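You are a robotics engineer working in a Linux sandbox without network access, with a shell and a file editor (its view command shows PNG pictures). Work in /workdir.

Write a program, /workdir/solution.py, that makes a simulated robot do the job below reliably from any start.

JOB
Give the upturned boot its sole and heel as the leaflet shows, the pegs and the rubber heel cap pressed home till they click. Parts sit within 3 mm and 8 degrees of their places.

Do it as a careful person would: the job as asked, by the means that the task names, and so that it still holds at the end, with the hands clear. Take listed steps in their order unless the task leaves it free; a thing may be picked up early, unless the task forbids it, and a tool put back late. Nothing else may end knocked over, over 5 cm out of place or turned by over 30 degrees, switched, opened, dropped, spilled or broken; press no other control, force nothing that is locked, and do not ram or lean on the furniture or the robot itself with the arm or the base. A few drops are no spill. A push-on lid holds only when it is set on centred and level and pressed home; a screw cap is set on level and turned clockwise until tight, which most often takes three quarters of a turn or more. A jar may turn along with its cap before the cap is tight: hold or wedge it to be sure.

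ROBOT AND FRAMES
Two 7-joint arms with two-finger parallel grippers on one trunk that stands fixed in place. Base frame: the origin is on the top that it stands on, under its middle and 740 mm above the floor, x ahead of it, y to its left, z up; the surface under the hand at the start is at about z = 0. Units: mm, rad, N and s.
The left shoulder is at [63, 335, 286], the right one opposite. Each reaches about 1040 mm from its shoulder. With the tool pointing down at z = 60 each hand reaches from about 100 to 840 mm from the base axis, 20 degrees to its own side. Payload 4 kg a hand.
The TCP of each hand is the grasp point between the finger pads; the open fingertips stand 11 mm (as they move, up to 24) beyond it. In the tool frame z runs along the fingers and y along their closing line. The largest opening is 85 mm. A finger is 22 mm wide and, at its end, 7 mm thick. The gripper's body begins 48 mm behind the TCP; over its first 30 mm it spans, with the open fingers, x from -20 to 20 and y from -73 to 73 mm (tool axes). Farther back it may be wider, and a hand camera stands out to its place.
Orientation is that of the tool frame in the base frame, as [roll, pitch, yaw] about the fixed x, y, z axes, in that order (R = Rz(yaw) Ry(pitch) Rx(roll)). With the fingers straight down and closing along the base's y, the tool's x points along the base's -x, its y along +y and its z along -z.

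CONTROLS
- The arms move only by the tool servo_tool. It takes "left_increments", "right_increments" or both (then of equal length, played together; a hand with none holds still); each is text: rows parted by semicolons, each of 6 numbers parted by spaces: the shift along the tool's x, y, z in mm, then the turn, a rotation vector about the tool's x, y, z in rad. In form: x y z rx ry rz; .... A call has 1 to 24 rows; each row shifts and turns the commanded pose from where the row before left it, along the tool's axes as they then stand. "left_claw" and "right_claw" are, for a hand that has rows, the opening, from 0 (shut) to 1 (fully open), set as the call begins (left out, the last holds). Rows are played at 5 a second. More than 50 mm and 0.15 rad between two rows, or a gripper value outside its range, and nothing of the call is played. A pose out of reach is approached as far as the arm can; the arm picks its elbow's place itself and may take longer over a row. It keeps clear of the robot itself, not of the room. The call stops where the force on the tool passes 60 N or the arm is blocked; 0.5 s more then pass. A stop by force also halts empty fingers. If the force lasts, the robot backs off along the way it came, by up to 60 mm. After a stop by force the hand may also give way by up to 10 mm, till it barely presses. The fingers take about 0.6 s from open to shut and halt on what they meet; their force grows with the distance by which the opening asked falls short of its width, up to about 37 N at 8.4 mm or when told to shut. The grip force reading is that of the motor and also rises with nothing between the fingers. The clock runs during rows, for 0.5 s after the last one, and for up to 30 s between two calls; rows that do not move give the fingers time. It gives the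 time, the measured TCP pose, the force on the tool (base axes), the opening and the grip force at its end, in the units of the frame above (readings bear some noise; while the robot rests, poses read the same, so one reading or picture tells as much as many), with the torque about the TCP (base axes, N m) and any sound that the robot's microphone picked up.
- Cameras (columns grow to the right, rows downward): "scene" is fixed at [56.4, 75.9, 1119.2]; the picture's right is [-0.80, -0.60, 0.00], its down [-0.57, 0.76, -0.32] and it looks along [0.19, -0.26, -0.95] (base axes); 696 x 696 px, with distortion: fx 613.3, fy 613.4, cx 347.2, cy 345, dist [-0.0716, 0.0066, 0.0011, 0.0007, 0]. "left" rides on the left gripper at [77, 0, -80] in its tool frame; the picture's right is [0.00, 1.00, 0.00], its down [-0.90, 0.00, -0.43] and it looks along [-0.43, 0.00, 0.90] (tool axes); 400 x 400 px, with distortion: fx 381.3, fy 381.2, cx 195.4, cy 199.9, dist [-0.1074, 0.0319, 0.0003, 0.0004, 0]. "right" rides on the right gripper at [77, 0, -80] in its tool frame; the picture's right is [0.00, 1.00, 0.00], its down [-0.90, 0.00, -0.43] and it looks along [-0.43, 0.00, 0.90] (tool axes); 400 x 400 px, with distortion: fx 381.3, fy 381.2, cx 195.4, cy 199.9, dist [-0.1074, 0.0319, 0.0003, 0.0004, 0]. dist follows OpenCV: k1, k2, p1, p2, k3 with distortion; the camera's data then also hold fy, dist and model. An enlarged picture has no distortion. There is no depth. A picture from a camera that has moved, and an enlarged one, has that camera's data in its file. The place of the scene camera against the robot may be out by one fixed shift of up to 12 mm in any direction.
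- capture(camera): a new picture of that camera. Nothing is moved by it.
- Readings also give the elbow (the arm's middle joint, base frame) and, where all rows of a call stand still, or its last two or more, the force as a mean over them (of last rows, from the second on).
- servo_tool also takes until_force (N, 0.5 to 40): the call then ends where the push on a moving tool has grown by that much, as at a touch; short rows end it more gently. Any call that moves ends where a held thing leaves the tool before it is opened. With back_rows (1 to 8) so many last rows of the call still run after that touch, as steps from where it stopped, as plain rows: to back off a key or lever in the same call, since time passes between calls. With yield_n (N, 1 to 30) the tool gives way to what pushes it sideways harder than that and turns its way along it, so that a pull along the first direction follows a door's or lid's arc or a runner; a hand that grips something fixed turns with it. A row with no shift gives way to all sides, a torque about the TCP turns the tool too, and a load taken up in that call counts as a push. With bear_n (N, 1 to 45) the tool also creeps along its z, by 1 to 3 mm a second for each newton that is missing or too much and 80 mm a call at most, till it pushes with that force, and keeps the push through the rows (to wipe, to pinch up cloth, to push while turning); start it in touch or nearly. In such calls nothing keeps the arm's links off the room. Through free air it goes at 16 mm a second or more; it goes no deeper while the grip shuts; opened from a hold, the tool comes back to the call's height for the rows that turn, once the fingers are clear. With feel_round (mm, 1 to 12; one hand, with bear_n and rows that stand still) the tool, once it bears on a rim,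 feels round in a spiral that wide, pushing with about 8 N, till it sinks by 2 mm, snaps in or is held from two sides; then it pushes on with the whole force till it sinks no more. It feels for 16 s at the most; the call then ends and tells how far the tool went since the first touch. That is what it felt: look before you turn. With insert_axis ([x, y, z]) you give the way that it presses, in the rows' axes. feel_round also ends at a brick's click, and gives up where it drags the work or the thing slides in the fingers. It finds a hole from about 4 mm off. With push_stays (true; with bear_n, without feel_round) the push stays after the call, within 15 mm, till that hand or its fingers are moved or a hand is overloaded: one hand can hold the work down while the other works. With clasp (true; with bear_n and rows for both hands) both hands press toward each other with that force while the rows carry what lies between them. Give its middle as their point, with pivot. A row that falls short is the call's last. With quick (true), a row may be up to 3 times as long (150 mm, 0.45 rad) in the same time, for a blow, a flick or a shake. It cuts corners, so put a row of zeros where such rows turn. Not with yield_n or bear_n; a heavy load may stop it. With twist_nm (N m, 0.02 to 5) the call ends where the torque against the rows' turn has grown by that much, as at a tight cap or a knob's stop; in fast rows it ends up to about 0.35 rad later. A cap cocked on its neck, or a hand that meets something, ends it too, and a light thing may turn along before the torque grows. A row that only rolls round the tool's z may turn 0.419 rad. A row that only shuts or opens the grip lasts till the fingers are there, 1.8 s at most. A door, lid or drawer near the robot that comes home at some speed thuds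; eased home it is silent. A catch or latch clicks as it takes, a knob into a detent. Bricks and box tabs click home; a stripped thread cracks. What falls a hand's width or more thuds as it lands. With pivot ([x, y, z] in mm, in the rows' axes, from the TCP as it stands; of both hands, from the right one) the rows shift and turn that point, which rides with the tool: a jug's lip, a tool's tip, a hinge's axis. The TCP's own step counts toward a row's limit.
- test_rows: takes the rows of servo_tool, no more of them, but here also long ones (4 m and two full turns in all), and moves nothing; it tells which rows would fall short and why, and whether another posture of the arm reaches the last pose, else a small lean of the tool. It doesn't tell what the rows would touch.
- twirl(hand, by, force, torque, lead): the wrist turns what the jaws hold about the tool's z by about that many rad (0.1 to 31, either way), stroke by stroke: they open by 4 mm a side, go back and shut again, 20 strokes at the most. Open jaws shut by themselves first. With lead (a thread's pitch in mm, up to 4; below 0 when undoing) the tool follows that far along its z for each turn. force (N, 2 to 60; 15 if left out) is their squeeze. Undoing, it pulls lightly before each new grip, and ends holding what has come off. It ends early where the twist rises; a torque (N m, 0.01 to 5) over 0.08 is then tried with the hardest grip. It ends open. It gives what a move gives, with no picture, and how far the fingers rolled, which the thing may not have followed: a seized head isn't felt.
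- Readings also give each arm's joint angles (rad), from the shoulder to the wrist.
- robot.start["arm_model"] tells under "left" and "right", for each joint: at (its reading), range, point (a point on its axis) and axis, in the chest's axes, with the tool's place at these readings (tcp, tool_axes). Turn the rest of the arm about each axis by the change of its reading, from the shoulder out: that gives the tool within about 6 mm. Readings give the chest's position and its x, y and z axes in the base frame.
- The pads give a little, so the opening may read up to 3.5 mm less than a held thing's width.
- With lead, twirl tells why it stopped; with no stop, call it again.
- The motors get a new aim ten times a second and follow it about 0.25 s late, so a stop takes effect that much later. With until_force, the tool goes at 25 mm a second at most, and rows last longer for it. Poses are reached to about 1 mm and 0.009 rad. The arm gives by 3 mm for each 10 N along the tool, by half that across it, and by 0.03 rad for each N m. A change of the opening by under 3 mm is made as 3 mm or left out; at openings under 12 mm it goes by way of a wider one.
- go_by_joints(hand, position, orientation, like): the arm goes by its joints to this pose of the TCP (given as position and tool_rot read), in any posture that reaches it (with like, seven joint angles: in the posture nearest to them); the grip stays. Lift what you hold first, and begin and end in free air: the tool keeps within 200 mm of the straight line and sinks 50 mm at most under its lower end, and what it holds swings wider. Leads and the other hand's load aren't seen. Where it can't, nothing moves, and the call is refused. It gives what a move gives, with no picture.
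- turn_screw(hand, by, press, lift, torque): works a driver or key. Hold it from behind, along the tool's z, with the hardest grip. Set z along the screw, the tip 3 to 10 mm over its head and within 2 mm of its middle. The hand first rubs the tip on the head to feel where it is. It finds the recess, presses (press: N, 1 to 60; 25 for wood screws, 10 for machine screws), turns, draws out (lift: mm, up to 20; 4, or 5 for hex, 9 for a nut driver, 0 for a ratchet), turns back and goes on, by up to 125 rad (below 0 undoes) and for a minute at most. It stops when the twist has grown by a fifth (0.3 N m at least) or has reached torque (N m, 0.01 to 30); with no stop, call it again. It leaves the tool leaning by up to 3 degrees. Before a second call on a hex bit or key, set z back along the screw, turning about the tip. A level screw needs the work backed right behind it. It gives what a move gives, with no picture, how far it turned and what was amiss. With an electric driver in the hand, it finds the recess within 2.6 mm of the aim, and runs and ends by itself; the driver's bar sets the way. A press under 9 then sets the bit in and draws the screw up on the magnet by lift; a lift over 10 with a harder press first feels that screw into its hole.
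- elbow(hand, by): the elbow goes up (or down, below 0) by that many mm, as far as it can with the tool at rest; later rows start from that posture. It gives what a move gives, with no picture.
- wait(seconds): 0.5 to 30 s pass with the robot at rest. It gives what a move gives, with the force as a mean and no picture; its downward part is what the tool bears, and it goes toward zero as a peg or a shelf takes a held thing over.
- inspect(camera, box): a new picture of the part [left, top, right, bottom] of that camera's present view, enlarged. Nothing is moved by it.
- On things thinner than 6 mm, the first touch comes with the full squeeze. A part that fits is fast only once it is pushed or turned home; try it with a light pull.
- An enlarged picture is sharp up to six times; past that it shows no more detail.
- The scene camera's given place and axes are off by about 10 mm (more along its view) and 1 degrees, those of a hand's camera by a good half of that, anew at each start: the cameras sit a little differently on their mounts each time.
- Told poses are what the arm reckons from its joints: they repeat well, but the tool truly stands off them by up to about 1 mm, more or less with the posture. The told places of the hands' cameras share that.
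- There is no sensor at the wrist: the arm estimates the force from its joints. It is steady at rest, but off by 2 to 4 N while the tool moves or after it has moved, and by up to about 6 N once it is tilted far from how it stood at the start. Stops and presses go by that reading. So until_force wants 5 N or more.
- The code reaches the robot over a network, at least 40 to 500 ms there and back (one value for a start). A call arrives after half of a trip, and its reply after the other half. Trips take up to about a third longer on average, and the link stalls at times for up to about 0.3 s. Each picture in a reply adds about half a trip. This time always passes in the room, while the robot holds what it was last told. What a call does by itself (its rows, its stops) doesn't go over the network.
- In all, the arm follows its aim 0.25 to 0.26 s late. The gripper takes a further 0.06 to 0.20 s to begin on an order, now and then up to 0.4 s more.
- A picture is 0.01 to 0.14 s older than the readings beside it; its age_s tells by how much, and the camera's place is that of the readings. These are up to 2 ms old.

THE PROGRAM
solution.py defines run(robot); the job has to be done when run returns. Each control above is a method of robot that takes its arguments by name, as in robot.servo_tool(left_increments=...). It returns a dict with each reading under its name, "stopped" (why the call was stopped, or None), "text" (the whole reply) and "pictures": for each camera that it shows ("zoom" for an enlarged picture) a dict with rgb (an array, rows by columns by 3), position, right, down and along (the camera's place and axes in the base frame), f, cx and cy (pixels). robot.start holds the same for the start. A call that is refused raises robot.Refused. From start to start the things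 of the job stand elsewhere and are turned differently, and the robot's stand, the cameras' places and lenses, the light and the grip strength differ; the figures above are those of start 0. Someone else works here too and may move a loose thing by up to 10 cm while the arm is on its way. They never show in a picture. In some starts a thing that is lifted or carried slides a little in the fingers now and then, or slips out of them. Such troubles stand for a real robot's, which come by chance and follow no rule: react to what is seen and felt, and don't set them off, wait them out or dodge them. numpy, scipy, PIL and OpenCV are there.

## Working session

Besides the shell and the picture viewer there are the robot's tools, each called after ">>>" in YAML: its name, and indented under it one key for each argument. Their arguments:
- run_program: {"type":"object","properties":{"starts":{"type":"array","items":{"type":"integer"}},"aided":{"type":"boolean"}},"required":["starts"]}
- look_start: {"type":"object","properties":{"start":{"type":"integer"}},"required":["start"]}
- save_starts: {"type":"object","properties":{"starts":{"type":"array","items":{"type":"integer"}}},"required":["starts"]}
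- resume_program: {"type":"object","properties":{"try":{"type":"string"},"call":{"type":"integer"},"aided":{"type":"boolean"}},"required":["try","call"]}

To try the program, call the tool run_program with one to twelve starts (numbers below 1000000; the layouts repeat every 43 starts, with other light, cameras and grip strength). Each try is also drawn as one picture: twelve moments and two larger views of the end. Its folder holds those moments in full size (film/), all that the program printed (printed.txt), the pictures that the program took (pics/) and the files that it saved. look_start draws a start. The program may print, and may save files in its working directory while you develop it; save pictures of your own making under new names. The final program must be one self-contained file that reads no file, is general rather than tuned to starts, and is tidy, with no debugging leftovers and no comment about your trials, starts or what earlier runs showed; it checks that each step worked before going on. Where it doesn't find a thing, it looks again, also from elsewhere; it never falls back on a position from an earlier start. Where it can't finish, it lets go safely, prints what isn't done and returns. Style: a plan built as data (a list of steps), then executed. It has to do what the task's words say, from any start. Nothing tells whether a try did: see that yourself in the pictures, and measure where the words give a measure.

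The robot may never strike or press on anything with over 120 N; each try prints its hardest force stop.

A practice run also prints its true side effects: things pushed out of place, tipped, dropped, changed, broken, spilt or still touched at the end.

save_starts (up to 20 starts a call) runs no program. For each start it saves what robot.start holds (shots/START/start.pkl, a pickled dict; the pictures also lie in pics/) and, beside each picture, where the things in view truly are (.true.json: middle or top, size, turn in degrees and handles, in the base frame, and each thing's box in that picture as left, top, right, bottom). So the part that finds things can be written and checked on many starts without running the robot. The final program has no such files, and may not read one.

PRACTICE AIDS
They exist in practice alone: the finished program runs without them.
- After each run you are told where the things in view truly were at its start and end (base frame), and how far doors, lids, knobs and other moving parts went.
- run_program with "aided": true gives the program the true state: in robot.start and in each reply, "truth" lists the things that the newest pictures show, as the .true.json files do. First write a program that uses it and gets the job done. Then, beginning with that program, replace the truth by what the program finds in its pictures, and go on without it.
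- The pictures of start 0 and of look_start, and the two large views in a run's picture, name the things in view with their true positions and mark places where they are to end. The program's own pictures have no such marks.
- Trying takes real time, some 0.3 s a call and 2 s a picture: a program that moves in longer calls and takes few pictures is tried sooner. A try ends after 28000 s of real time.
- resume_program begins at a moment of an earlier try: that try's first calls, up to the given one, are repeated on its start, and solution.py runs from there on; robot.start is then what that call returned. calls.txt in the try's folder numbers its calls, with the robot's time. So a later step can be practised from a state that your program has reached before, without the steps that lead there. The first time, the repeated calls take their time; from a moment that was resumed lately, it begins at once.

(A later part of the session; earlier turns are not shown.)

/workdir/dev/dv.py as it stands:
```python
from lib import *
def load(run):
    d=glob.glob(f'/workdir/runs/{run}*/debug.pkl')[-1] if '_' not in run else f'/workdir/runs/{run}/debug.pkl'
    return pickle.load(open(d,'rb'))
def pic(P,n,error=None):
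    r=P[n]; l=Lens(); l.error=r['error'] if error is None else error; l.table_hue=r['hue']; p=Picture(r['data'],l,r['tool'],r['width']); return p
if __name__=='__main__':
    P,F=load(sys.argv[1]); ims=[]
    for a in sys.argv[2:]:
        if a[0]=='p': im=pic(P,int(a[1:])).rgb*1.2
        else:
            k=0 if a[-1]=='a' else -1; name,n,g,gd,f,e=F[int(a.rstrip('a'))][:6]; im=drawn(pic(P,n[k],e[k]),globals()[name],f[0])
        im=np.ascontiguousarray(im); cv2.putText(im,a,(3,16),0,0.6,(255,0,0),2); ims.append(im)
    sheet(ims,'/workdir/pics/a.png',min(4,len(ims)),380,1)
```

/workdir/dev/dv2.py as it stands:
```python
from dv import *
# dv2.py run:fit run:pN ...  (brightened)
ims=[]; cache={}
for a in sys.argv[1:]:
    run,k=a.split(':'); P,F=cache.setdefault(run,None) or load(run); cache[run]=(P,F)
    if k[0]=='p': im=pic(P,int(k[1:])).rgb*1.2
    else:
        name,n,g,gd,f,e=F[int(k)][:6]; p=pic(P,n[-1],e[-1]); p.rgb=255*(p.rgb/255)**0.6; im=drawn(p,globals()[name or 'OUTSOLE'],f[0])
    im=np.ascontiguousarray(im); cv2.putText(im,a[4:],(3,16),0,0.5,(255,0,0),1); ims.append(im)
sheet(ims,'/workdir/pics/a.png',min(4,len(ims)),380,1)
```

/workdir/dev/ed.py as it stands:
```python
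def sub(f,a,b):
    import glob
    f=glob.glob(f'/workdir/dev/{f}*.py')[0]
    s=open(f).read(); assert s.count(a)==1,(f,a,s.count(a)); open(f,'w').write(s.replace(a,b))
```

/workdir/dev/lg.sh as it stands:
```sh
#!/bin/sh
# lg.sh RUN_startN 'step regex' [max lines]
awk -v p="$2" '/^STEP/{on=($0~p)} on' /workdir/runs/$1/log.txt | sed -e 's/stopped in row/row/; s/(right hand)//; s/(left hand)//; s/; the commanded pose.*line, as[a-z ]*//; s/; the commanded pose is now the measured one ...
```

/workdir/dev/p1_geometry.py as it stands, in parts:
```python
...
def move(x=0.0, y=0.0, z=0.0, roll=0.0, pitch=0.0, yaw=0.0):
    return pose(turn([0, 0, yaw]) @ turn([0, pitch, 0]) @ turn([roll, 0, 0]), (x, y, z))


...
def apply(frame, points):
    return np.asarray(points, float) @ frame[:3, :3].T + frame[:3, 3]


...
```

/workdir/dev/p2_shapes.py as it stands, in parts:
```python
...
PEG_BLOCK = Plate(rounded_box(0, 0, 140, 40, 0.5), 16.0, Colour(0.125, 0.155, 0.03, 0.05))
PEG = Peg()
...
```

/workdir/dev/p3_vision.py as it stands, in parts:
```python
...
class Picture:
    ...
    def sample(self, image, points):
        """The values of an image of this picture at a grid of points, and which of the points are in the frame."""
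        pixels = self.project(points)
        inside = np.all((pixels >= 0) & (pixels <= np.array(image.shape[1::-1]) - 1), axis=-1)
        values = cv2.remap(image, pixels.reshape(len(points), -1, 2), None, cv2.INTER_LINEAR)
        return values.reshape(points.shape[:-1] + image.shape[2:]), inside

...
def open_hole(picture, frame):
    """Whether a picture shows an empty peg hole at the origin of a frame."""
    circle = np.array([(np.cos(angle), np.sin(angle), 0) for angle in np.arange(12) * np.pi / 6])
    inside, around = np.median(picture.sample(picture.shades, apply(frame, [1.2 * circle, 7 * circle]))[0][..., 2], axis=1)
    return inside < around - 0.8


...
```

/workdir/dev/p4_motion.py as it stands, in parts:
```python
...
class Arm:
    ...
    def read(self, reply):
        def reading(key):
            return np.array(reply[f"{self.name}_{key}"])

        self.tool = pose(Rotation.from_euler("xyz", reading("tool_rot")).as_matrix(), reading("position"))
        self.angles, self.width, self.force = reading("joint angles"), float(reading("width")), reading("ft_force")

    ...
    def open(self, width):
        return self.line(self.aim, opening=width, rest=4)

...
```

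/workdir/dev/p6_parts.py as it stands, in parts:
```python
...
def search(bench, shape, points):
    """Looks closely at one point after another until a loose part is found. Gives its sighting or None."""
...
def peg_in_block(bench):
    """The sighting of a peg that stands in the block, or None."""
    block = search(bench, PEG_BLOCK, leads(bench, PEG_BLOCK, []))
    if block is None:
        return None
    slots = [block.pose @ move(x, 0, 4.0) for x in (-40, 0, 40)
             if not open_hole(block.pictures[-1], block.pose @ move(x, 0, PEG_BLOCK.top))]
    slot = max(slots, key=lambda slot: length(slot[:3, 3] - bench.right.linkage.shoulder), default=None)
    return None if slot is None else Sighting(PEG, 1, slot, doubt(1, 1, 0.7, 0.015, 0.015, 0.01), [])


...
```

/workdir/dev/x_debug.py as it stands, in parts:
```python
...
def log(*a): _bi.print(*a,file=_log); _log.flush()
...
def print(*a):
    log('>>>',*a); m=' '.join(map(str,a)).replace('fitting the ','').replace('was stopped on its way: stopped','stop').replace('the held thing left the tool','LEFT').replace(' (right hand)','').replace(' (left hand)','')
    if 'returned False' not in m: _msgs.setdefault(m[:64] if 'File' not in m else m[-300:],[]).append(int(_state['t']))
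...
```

```bash
cd /workdir/dev && cat > /tmp/e1.py <<'EOF'
from ed import *
sub('p6','''    slots = [block.pose @ move(x, 0, 4.0) for x in (-40, 0, 40)
             if not open_hole(block.pictures[-1], block.pose @ move(x, 0, PEG_BLOCK.top))]
''','''    picture, slots = block.pictures[-1], [block.pose @ move(x, 0, 4.0) for x in (-40, 0, 40)]
    likeness = picture.likeness(PEG.colour)
    slots = [slot for slot in slots if picture.sample(likeness, apply(slot, PEG.inner[12:])[:, None])[0].mean() > 0.25]
''')
EOF
PYTHONPATH=. python3 /tmp/e1.py; cd ..; dev/lg.sh 059_start17 'peg 3' 400 | grep -E 'fit|>>>|grip' | sed -n '8,70p' | cut -c1-150
```

```text
>>> peg 3: press
>>> peg 3: attempt returned False
>>> peg 3: press
 fit36 PEG_BLOCK p[41] (238.81 -156.65 -0.20 | -0.01 0.02 92.69) sup 0.98 moved [ 0.24 0.24 -0.2 -0.01 0.02 2.69]
 fit37 PEG_BLOCK p[42] (239.13 -156.69 -0.51 | -0.04 0.54 92.72) sup 0.99 moved [ 0.09 -0.3 -0.31 -0.03 0.51 0.03]
 fit38 PEG p[43] (352.49 -231.77 6.34 | 0.63 89.94 -1.78) sup 0.57 moved [-1.36 1.11 0.68 2.41 -0.06 -0. ]
 fit39 PEG p[66] (413.67 -740.55 8.04 | 176.74 89.75 -93.51) sup 0.69 moved [-2.97 -0.12 -5.21 -5.75 0.25 0. ]
 fit40 PEG p[66] (412.21 -751.44 16.98 | 177.00 89.40 -92.89) sup 0.60 moved [-11.8 0.56 1.46 -6.11 0.6 -0. ]
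 fit41 PEG p[66] (411.21 -732.31 3.62 | 0.02 -0.13 78.00) sup 0.29 moved [-1.22 -1.98 1.62 0.02 -0.13 -0. ]
 fit42 PEG p[66] (410.22 -701.74 3.06 | -0.14 0.05 36.00) sup 0.29 moved [-0.6 0.74 1.06 -0.14 0.05 -0. ]
 fit43 PEG p[66] (412.08 -728.52 0.64 | -0.10 -0.15 36.00) sup 0.26 moved [ 0.33 -2.43 -1.36 -0.1 -0.15 -0. ]
>>> fitting the peg 3: it was not found
>>> peg 3: press
 fit44 PEG_BLOCK p[74] (239.36 -156.60 -0.26 | -0.01 0.07 92.70) sup 0.98 moved [ 0.94 0.71 -0.26 -0.01 0.07 2.7 ]
 fit45 PEG_BLOCK p[75] (239.30 -156.69 -0.57 | -0.00 0.62 92.73) sup 0.98 moved [ 0.06 0.06 -0.31 0. 0.55 0.03]
 fit46 PEG p[76] (353.24 -231.85 7.21 | 2.15 89.95 -0.17) sup 0.57 moved [-2.23 0.72 1.11 2.31 -0.05 0. ]
 fit47 PEG p[76] (350.82 -267.11 9.94 | -11.02 89.97 76.10) sup 0.66 moved [-4.95 0.87 3.39 2.88 -0.03 -0.01]
 fit48 PEG p[78] (413.21 -730.56 13.58 | 14.38 90.00 104.25) sup 0.73 moved [-8.58 0.93 1.59 0.13 -0. 0. ]
 fit49 PEG p[78] (412.85 -749.60 15.27 | 176.08 89.69 -93.80) sup 0.69 moved [-10.17 0.49 -0.7 -6.12 0.31 0. ]
 fit50 PEG p[78] (413.48 -763.70 10.40 | 177.20 89.63 -93.23) sup 0.47 moved [-5.29 -1.61 2.23 -5.56 0.37 0. ]
 fit51 PEG p[78] (412.93 -701.99 1.43 | -0.25 -0.04 36.00) sup 0.44 moved [ 0.77 -0.55 -0.57 -0.25 -0.04 -0. ]
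 fit52 PEG p[78] (409.21 -732.27 4.50 | 0.27 0.09 78.00) sup 0.26 moved [-3.26 0.36 2.49 0.27 0.09 -0. ]
 fit53 PEG p[78] (409.48 -738.33 3.96 | 0.08 -0.05 78.00) sup 0.31 moved [-5.88 -1.22 1.96 0.08 -0.05 -0. ]
 fit54 PEG p[79] (411.51 -731.28 24.62 | 0.73 89.58 90.90) sup 0.81 moved [-11.16 1.78 -0.72 -0.3 -0.42 0.01]
 grip right (-20.10 -0.00 5.25 | -0.00 90.00 0.00) pitch 0 cost 0.0 side 1 cpu 5.0
 fit55 PEG p[79, 80] (412.30 -734.51 26.92 | -0.23 86.94 90.53) sup 0.49 moved [-3.11 -0.6 -3.24 -0.59 -2.63 0. ]
>>> fitting the peg 3: it does not lie where it was seen
>>> peg 3: press
 fit56 PEG p[82] (414.43 -735.80 41.54 | -3.55 89.30 86.61) sup 0.73 moved [-24.01 -2.45 -2.63 -6.16 -0.7 -0.01]
 fit57 PEG p[82] (414.51 -750.77 36.05 | -179.62 89.83 -89.55) sup 0.63 moved [-18.25 -3.07 -1.04 -0.07 0.17 -0. ]
 fit58 PEG p[82] (414.15 -718.70 18.05 | 176.64 89.95 -86.34) sup 0.31 moved [-0.29 0.97 -2.7 -7.02 0.05 -0. ]
 fit59 PEG p[82] (414.23 -706.74 22.69 | -0.05 0.83 18.00) sup 0.70 moved [-0. -1.6 7.94 -0.05 0.83 -0. ]
 fit60 PEG p[82] (414.24 -712.30 18.68 | 0.18 0.74 12.00) sup 0.63 moved [-0.17 -3.21 3.94 0.18 0.74 -0. ]
 fit61 PEG p[82] (414.30 -714.50 16.17 | 0.78 0.32 77.99) sup 0.51 moved [-1.18 -0.84 1.42 0.78 0.32 -0.01]
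 fit62 PEG p[83] (414.62 -736.06 44.87 | -2.71 89.10 87.45) sup 0.69 moved [-3.39 -0.2 -0.22 0. -0.2 0. ]
 grip right (-20.10 -0.00 5.25 | -0.00 90.00 0.00) pitch 0 cost 0.0 side 1 cpu 5.5
 fit63 PEG p[83, 84] (411.58 -735.08 41.68 | -178.92 85.88 -90.05) sup 0.23 moved [4.71 2.66 0.87 1.28 5.02 0. ]
>>> fitting the peg 3: it does not lie where it was seen
>>> peg 3: press
 fit64 PEG p[86] (415.62 -738.26 56.30 | -3.27 89.04 87.24) sup 0.77 moved [-18.45 -1.96 -1.96 -6.51 -0.97 -0. ]
 fit65 PEG p[86] (408.34 -749.31 39.38 | 0.89 89.80 81.93) sup 0.56 moved [-1.3 1.44 3.25 2.97 -0.2 -0. ]
 fit66 PEG p[86] (415.33 -719.32 41.75 | -0.87 89.97 95.31) sup 0.33 moved [-3.62 1.05 -0.11 -6.17 -0.03 0. ]
 fit67 PEG p[86] (415.22 -709.32 39.25 | 0.51 1.18 36.01) sup 0.77 moved [-0.45 -0.83 4.11 0.51 1.18 0. ]
 fit68 PEG p[86] (415.23 -711.32 38.16 | -0.21 1.30 -0.00) sup 0.73 moved [ 0.94 0.25 3.02 -0.21 1.3 -0. ]
 fit69 PEG p[86] (415.33 -715.87 36.49 | 0.91 0.50 72.00) sup 0.61 moved [-1. -0.49 1.35 0.91 0.5 -0. ]
 fit70 PEG p[87] (415.48 -710.65 45.94 | 0.15 1.97 36.01) sup 0.73 moved [-0.47 -1.06 6.69 -0.36 0.79 0. ]
 grip right (0.00 0.00 38.60 | 180.00 0.00 -75.00) pitch 0 cost 0.0 side 1 cpu 0.6
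 fit71 PEG p[87, 88] (414.59 -711.09 38.14 | -0.97 3.98 36.00) sup 0.41 moved [-0.11 0.49 -7.85 -1.12 2.01 0. ]
>>> fitting the peg 3: it does not lie where it was seen
>>> peg 3: press
 fit72 PEG p[90] (417.65 -736.65 72.67 | -3.10 89.54 87.03) sup 0.73 moved [-16.62 -2.56 -0.74 -6.13 -0.46 -0. ]
 fit73 PEG p[90] (412.25 -750.35 85.13 | -177.68 89.71 -98.27) sup 0.64 moved [-28.85 -0.89 1.9 4.59 0.29 -0. ]
 fit74 PEG p[90] (417.38 -721.31 59.41 | -1.75 89.91 94.57) sup 0.39 moved [-3.26 0.46 -2.57 -6.32 -0.09 0. ]
 fit75 PEG p[90] (417.97 -706.13 54.06 | 0.10 -0.29 36.00) sup 0.34 moved [ 0.67 0.54 0.87 0.1 -0.29 -0. ]
 fit76 PEG p[90] (416.92 -710.89 51.84 | -0.05 0.13 36.00) sup 0.30 moved [-0.5 0.59 -1.34 -0.05 0.13 -0. ]
 fit77 PEG p[90] (416.80 -715.22 51.38 | 0.24 0.29 78.00) sup 0.77 moved [-0.27 0.76 -1.8 0.24 0.29 -0. ]
 fit78 PEG_BLOCK p[91] (240.88 -155.78 -0.29 | 0.01 -0.11 92.92) sup 0.99 moved [-0.13 -0.21 -0.29 0.01 -0.11 -3.08]
 fit79 PEG_BLOCK p[92] (240.84 -155.85 -0.52 | -0.03 -0.79 92.96) sup 0.98 moved [-0.26 0.05 -0.23 -0.04 -0.68 0.04]
 fit80 PEG p[93] (353.36 -232.55 4.94 | -178.62 89.86 178.74) sup 0.54 moved [ 0.1 0.72 1.22 2.64 0.14 -0. ]
 fit81 PEG p[95] (412.39 -730.64 16.15 | 0.71 89.83 90.61) sup 0.80 moved [-11.2 0.95 1.51 0.1 -0.17 0. ]
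 fit82 PEG p[95] (408.29 -748.36 14.48 | 0.87 89.72 83.42) sup 0.56 moved [-9.56 2.08 0.22 1.45 -0.28 0. ]
 fit83 PEG p[95] (409.70 -763.37 9.51 | 176.71 89.60 -93.82) sup 0.47 moved [-4.39 1.36 2.24 -5.47 0.4 0. ]
 fit84 PEG p[95] (410.52 -700.35 0.80 | -0.06 -0.01 36.00) sup 0.31 moved [ 0.44 1.66 -1.2 -0.06 -0.01 -0. ]
```

```bash
cd /workdir/dev && python3 dv2.py 059_start17:p39 059_start17:p40 059_start17:38 059_start17:54 059_start17:55 059_start17:p73 059_start17:p81 059_start17:p89; ls ../runs/059_start17; grep -i -A30 'end' ../runs/059_start17/printed.txt | head -20
```

```text
calls.txt
debug.pkl
film
film.png
log.txt
pics
printed.txt
solution.py
states.pkl
```

View /workdir/pics/a.png

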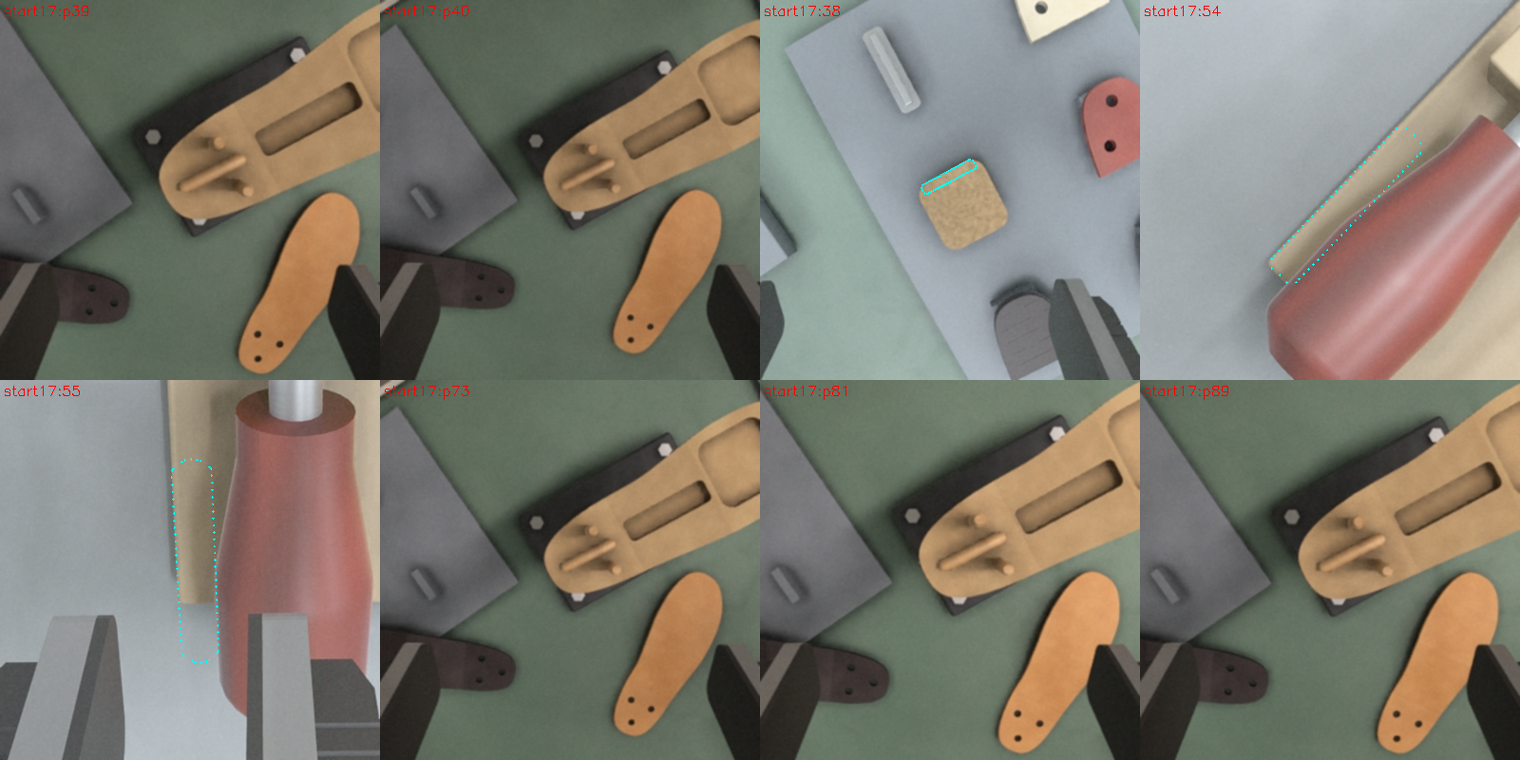

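```bash
cd /workdir && cat > /tmp/h2.py <<'EOF'
import re,glob,sys
n=0
for f in sorted(glob.glob('/workdir/runs/0[3-5]?_*/log.txt')):
    L=open(f).read().split('\n'); step=None; 
    if not any(l.startswith('STEP peg 1') for l in L): continue
    n+=1
    for i,l in enumerate(L):
        if l.startswith('STEP'): step=l[5:].split(' call')[0]
        if 'left the tool' in l and not l.startswith('>>>'):
            m=re.search(r'(\w+) t(\d+) #\d+ (\[.*?\]) err \[\s*(\S+)\s+(\S+)\s+(\S+).*? w(\S+)',l)
            print(f.split('/')[-2],step,m[1],m[3],'dist %.0f'%(sum(float(m[k])**2 for k in (4,5,6))**.5),m[7])
print(n)
EOF
python3 /tmp/h2.py
```

```text
038_start1 rubber heel cap travel [267.3 163.1 213.6] dist 163 27.2
038_start14 leather midsole line [266.   63.5 193.3] dist 3 30.4
038_start6 steel shank line [ 338.8 -165.1   86.7] dist 1 0.0
038_start8 leather midsole travel [316.5  61.9 211. ] dist 62 30.0
038_start8 rubber heel cap travel [318.4  62.5 212.8] dist 410 27.1
041_start18 peg 3 travel [317.1  75.8 209.6] dist 276 0.0
041_start20 cream heel lift travel [317.1 113.9 211.6] dist 353 28.1
041_start25 peg 2 line [397.9 121.4  66.7] dist 1 2.0
041_start27 brown heel lift travel [266.5  64.7 211.9] dist 406 29.3
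041_start36 peg 3 travel [317.3 125.  207.5] dist 208 0.0
045_start25 peg 3 line [230.   99.4 197.7] dist 1 3.2
045_start25 peg 3 travel [337.7 137.5 192.6] dist 114 3.2
047_start37 peg 1 line [216.9 -71.3  93.5] dist 5 0.0
059_start12 red heel lift travel [318.3 113.8 212.1] dist 296 27.3/0
059_start12 red heel lift travel [317.2 113.8 211.7] dist 175 27.6/0
059_start21 peg 1 travel [305.2 204.5 201.8] dist 224 0.0/22
059_start21 peg 1 line [300.5 199.4 213.5] dist 1 2.5/0
059_start21 peg 1 travel [319.7 220.  191.9] dist 35 2.5/0
059_start23 brown heel lift line [ 478.9 -277.7   83.8] dist 1 29.2/0
059_start30 rubber outsole travel [316.3 214.9 210.7] dist 1 30.4/0
059_start9 red heel lift travel [316.  213.2 212.2] dist 346 27.1/0
39
```

```bash
cd /workdir && dev/lg.sh 059_start23 'midsole' 400 | grep -E 'grip|>>>|u8|opening.: 0|fit.*, ' | cut -c1-170 | head -50; dev/lg.sh 059_start2 'sole' 400 | grep -E 'STEP|grip|>>>|u8|fit.*, ' | cut -c1-170 | head -20
```

```text
 grip right (15.04 0.02 22.13 | 180.00 20.00 180.00) pitch -20 cost 0.0 side 1 cpu 0.6
 fit50 MIDSOLE p[52, 53] (208.11 268.00 5.44 | -9.32 3.03 77.21) sup 1.00 moved [ 1.38 -0.65 0.07 0.07 0.35 0.23]
 r line t346 #165 [208.2 284.6 27.2] err [-0.45 0.21 -0.15 0.31 0.1 0.09] w58.8/0 F[-0. 1. 1.] u8 
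>>> fitting the leather midsole: the fingers did not close on it
 grip right (15.04 0.02 22.13 | 180.00 20.00 180.00) pitch -20 cost 0.0 side 1 cpu 0.5
 fit53 MIDSOLE p[55, 56] (220.75 266.39 6.47 | -11.74 3.12 77.14) sup 0.99 moved [ 1.34 -0.12 -0.15 0.02 0.31 0.19]
 r line t402 #183 [219.9 283.2 28. ] err [-0.66 -0.23 0.16 -0.05 -0.12 0.21] w59.5/0 F[-2. -0. -1.] u8 
>>> fitting the leather midsole: the fingers did not close on it
 grip right (15.04 0.02 22.13 | 180.00 -20.00 0.00) pitch 20 cost 0.0 side 1 cpu 0.6
 fit56 MIDSOLE p[58, 59] (234.15 265.11 9.01 | -13.61 3.71 80.50) sup 1.00 moved [ 0.44 -0.39 -0.22 0.17 -0.16 -0.15]
 r line t453 #202 [231.7 282.2 29.5] err [ 0.1 0.02 0.67 0.05 -0.12 -0.04] w58.8/0 F[-1. -2. 1.] u8 
>>> fitting the leather midsole: the fingers did not close on it
 grip right (25.18 -0.21 21.74 | 180.00 -20.00 0.00) pitch 20 cost 0.5 side 1 cpu 0.5
 fit59 MIDSOLE p[61, 62] (246.49 266.83 11.86 | -13.70 4.57 84.10) sup 1.00 moved [-0.1 -0.56 -0.67 2.25 -0.61 -0.27]
 r line t488 #216 [244.3 294. 31. ] err [-0.16 0.4 -4.47 -0.06 0.03 0.05] w61.9/0 F[ 0. -0. 0.] u8 row 8 : FORCE
>>> fitting the leather midsole: the fingers met something on their way down
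 grip right (5.86 -0.16 22.61 | 180.00 -20.00 0.00) pitch 20 cost 1.5 side 1 cpu 0.5
 fit62 MIDSOLE p[64, 65] (246.55 267.46 12.07 | -13.61 4.65 84.07) sup 1.00 moved [-0.09 -0.66 -0.66 2.35 -0.61 -0.29]
 r line t517 #227 [242.2 275.6 33.5] err [-0.51 -0.2 0.39 -0.13 0.02 0.15] w55.9/0 F[-0. -2. 1.] u8 
>>> fitting the leather midsole: the fingers did not close on it
 grip right (5.57 -0.16 21.73 | 180.00 -10.00 0.00) pitch 10 cost 1.5 side 1 cpu 0.1
 fit65 MIDSOLE p[67, 68] (262.34 274.10 10.88 | 0.43 5.54 110.23) sup 1.00 moved [ 0.05 -0.52 0.13 0.19 0.09 -0.01]
 r line t550 #241 [260. 281.4 32. ] err [ 0.07 0.23 -14.67 -0.35 0.35 0.14] w55.9/0 F[-0. -1. 0.] u8 row 6 : FORCE
>>> fitting the leather midsole: the fingers met something on their way down
 grip right (113.24 0.75 27.37 | 180.00 -10.00 0.00) pitch 10 cost 4.0 side 1 cpu 0.6
 fit68 MIDSOLE p[70, 71] (262.40 273.75 11.33 | 0.12 5.52 110.14) sup 0.99 moved [-0.17 -0.86 0.9 0.01 0.25 0.1 ]
 r line t574 #252 [222. 381.8 27.7] err [-0.65 -0.06 0.24 0.08 0.1 0.11] w74.0/0 F[1. 0. 1.] u8 
 r line t592 #260 [317.6 13.3 190.5] err [-0.1 0.64 0.06 -0.2 0.05 0.08] w64.8/44 F[ 0. -0. 2.] u8 
 r line t596 #262 [317.8 13.4 172.4] err [-0.78 0.25 0.19 -0.22 0.11 0.1 ] w64.8/44 F[1. 0. 1.] u8 
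STEP leather midsole call 156
 grip right (14.66 0.02 21.23 | 180.00 10.00 180.00) pitch -10 cost 0.0 side 1 cpu 0.1
 fit50 MIDSOLE p[52, 53] (225.76 204.99 8.77 | 6.71 5.02 -126.94) sup 1.00 moved [ 0.82 -0.01 0.37 -0.58 0.35 -0.06]
 r line t347 #165 [213.9 193.3 28.5] err [-0.11 0.08 -5.14 -0.38 -0.01 -0.02] w59.3/0 F[-1. 2. 2.] u8 row 8 : FORCE
>>> fitting the leather midsole: the fingers met something on their way down
 grip right (5.00 -0.16 20.15 | 180.00 0.00 180.00) pitch 0 cost 1.5 side 1 cpu 0.1
 fit53 MIDSOLE p[55, 56] (226.12 205.02 8.72 | 6.85 4.89 -126.94) sup 1.00 moved [ 0.49 0.3 0.4 -0.67 0.3 -0.05]
 r line t364 #175 [220.1 201.2 28.2] err [ 0.14 -0.9 -5.65 -0.06 -0.07 -0.07] w55.9/0 F[-1. 0. 1.] u8 row 8 : FORCE
>>> fitting the leather midsole: the fingers met something on their way down
 grip right (78.81 -0.53 24.38 | 180.00 9.77 180.00) pitch 0 cost 4.0 side 1 cpu 0.4
 fit56 MIDSOLE p[58, 59] (225.55 205.01 8.16 | 6.65 4.80 -126.96) sup 1.00 moved [ 0.7 0.28 0.24 -0.47 0.23 -0.07]
 r line t380 #185 [174.4 142.7 25.6] err [ 0.36 -0.35 0.37 0.08 -0.18 -0.08] w69.9/0 F[-1. 0. -2.] u8 
 r line t394 #193 [ 317.5 -153. 185.6] err [ 0.12 0.38 -0.5 -0.14 0.06 0.24] w61.6/34 F[-2. 2. 0.] u8 
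 r line t397 #196 [ 319. -151.7 184.1] err [ 0.79 -0.07 -0.31 -0.03 0.06 -0.2 ] w61.6/33 F[-1. 1. 0.] u8 
 r line t400 #199 [ 316.1 -150.3 182.7] err [ 0.31 0.28 -0.34 0.08 -0.08 0. ] w61.6/34 F[-1. 1. -2.] u8 
>>> leather midsole: probe [-1.4 0. ]
 r line t403 #201 [ 316.4 -150.2 170.2] err [ 0.75 -0.22 0.49 0.19 -0.15 0.06] w61.6/34 F[-2. 2. 0.] u8 
STEP rubber outsole call 204
 grip right (14.00 0.02 19.64 | 180.00 0.00 180.00) pitch 0 cost 0.0 side 1 cpu 0.2
 fit76 OUTSOLE p[67, 68] (435.03 -37.69 0.61 | -0.18 2.41 -103.48) sup 0.89 moved [-0.57 0.25 -1.25 -3.03 -1.39 0.13]
```

```bash
cd /workdir/dev && python3 dv2.py 059_start23:p51 059_start23:50 059_start23:53 059_start23:56 059_start2:p51 059_start2:50 059_start2:53 059_start2:56; cd ..; dev/lg.sh 059_start23 'midsole' 30 | sed -n '12,22p' | cut -c1-170
```

```text
 r line t347 #166 [208.2 284.6 27.2] err [-3.79 1.09 -4.26 0.41 -0.3 0.1 ] w30.0/0 F[-2. 2. 7.] {'opening': 30.0} 
 r line t350 #167 [208.2 284.6 27.2] err [-3.69 0.83 -4.46 0.47 -0.3 0.1 ] w59.5/0 F[-0. 1. 0.] {'opening': 59.0} 
 r line t351 #168 [203. 278.5 49.8] err [ 0.55 0.3 0.12 0.11 -0.03 0. ] w59.5/0 F[-0. 1. -0.] 
>>> fitting the leather midsole: the fingers did not close on it
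 r line t353 #169 [203. 278.5 84.8] err [ 0.03 0.29 0.18 0.14 -0.01 0.11] w59.5/0 F[-0. -0. -2.] u15 
 r travel t371 #172 [ 389. -520. 660.] err [ 0.26 0.43 0.09 -0.03 -0.18 -0.07] w59.5/0 F[ 0. -0. -0.] 
 l travel t375 #173 [261.1 349.8 187.7] err [ 0.1 0.07 -0.11 -0.15 0. -0. ] w85.2/0 F[0. 1. 1.] 
 fit51 MIDSOLE p[54] (219.97 265.09 5.65 | -11.53 2.45 76.84) sup 0.99 moved [ 0.1 1.74 1.02 -11.5 2.56 -0.91]
 fit52 MIDSOLE p[55] (220.15 265.19 6.18 | -11.76 2.78 77.01) sup 0.99 moved [ 0.17 0.11 0.09 -0.24 0.29 0.23]
 grip right (15.04 0.02 22.13 | 180.00 20.00 180.00) pitch -20 cost 0.0 side 1 cpu 0.5
 l travel t380 #176 [389. 520. 660.] err [-0.15 -0.13 0.14 0.11 -0.24 -0.02] w85.2/0 F[ 0. 1. -2.] 
```

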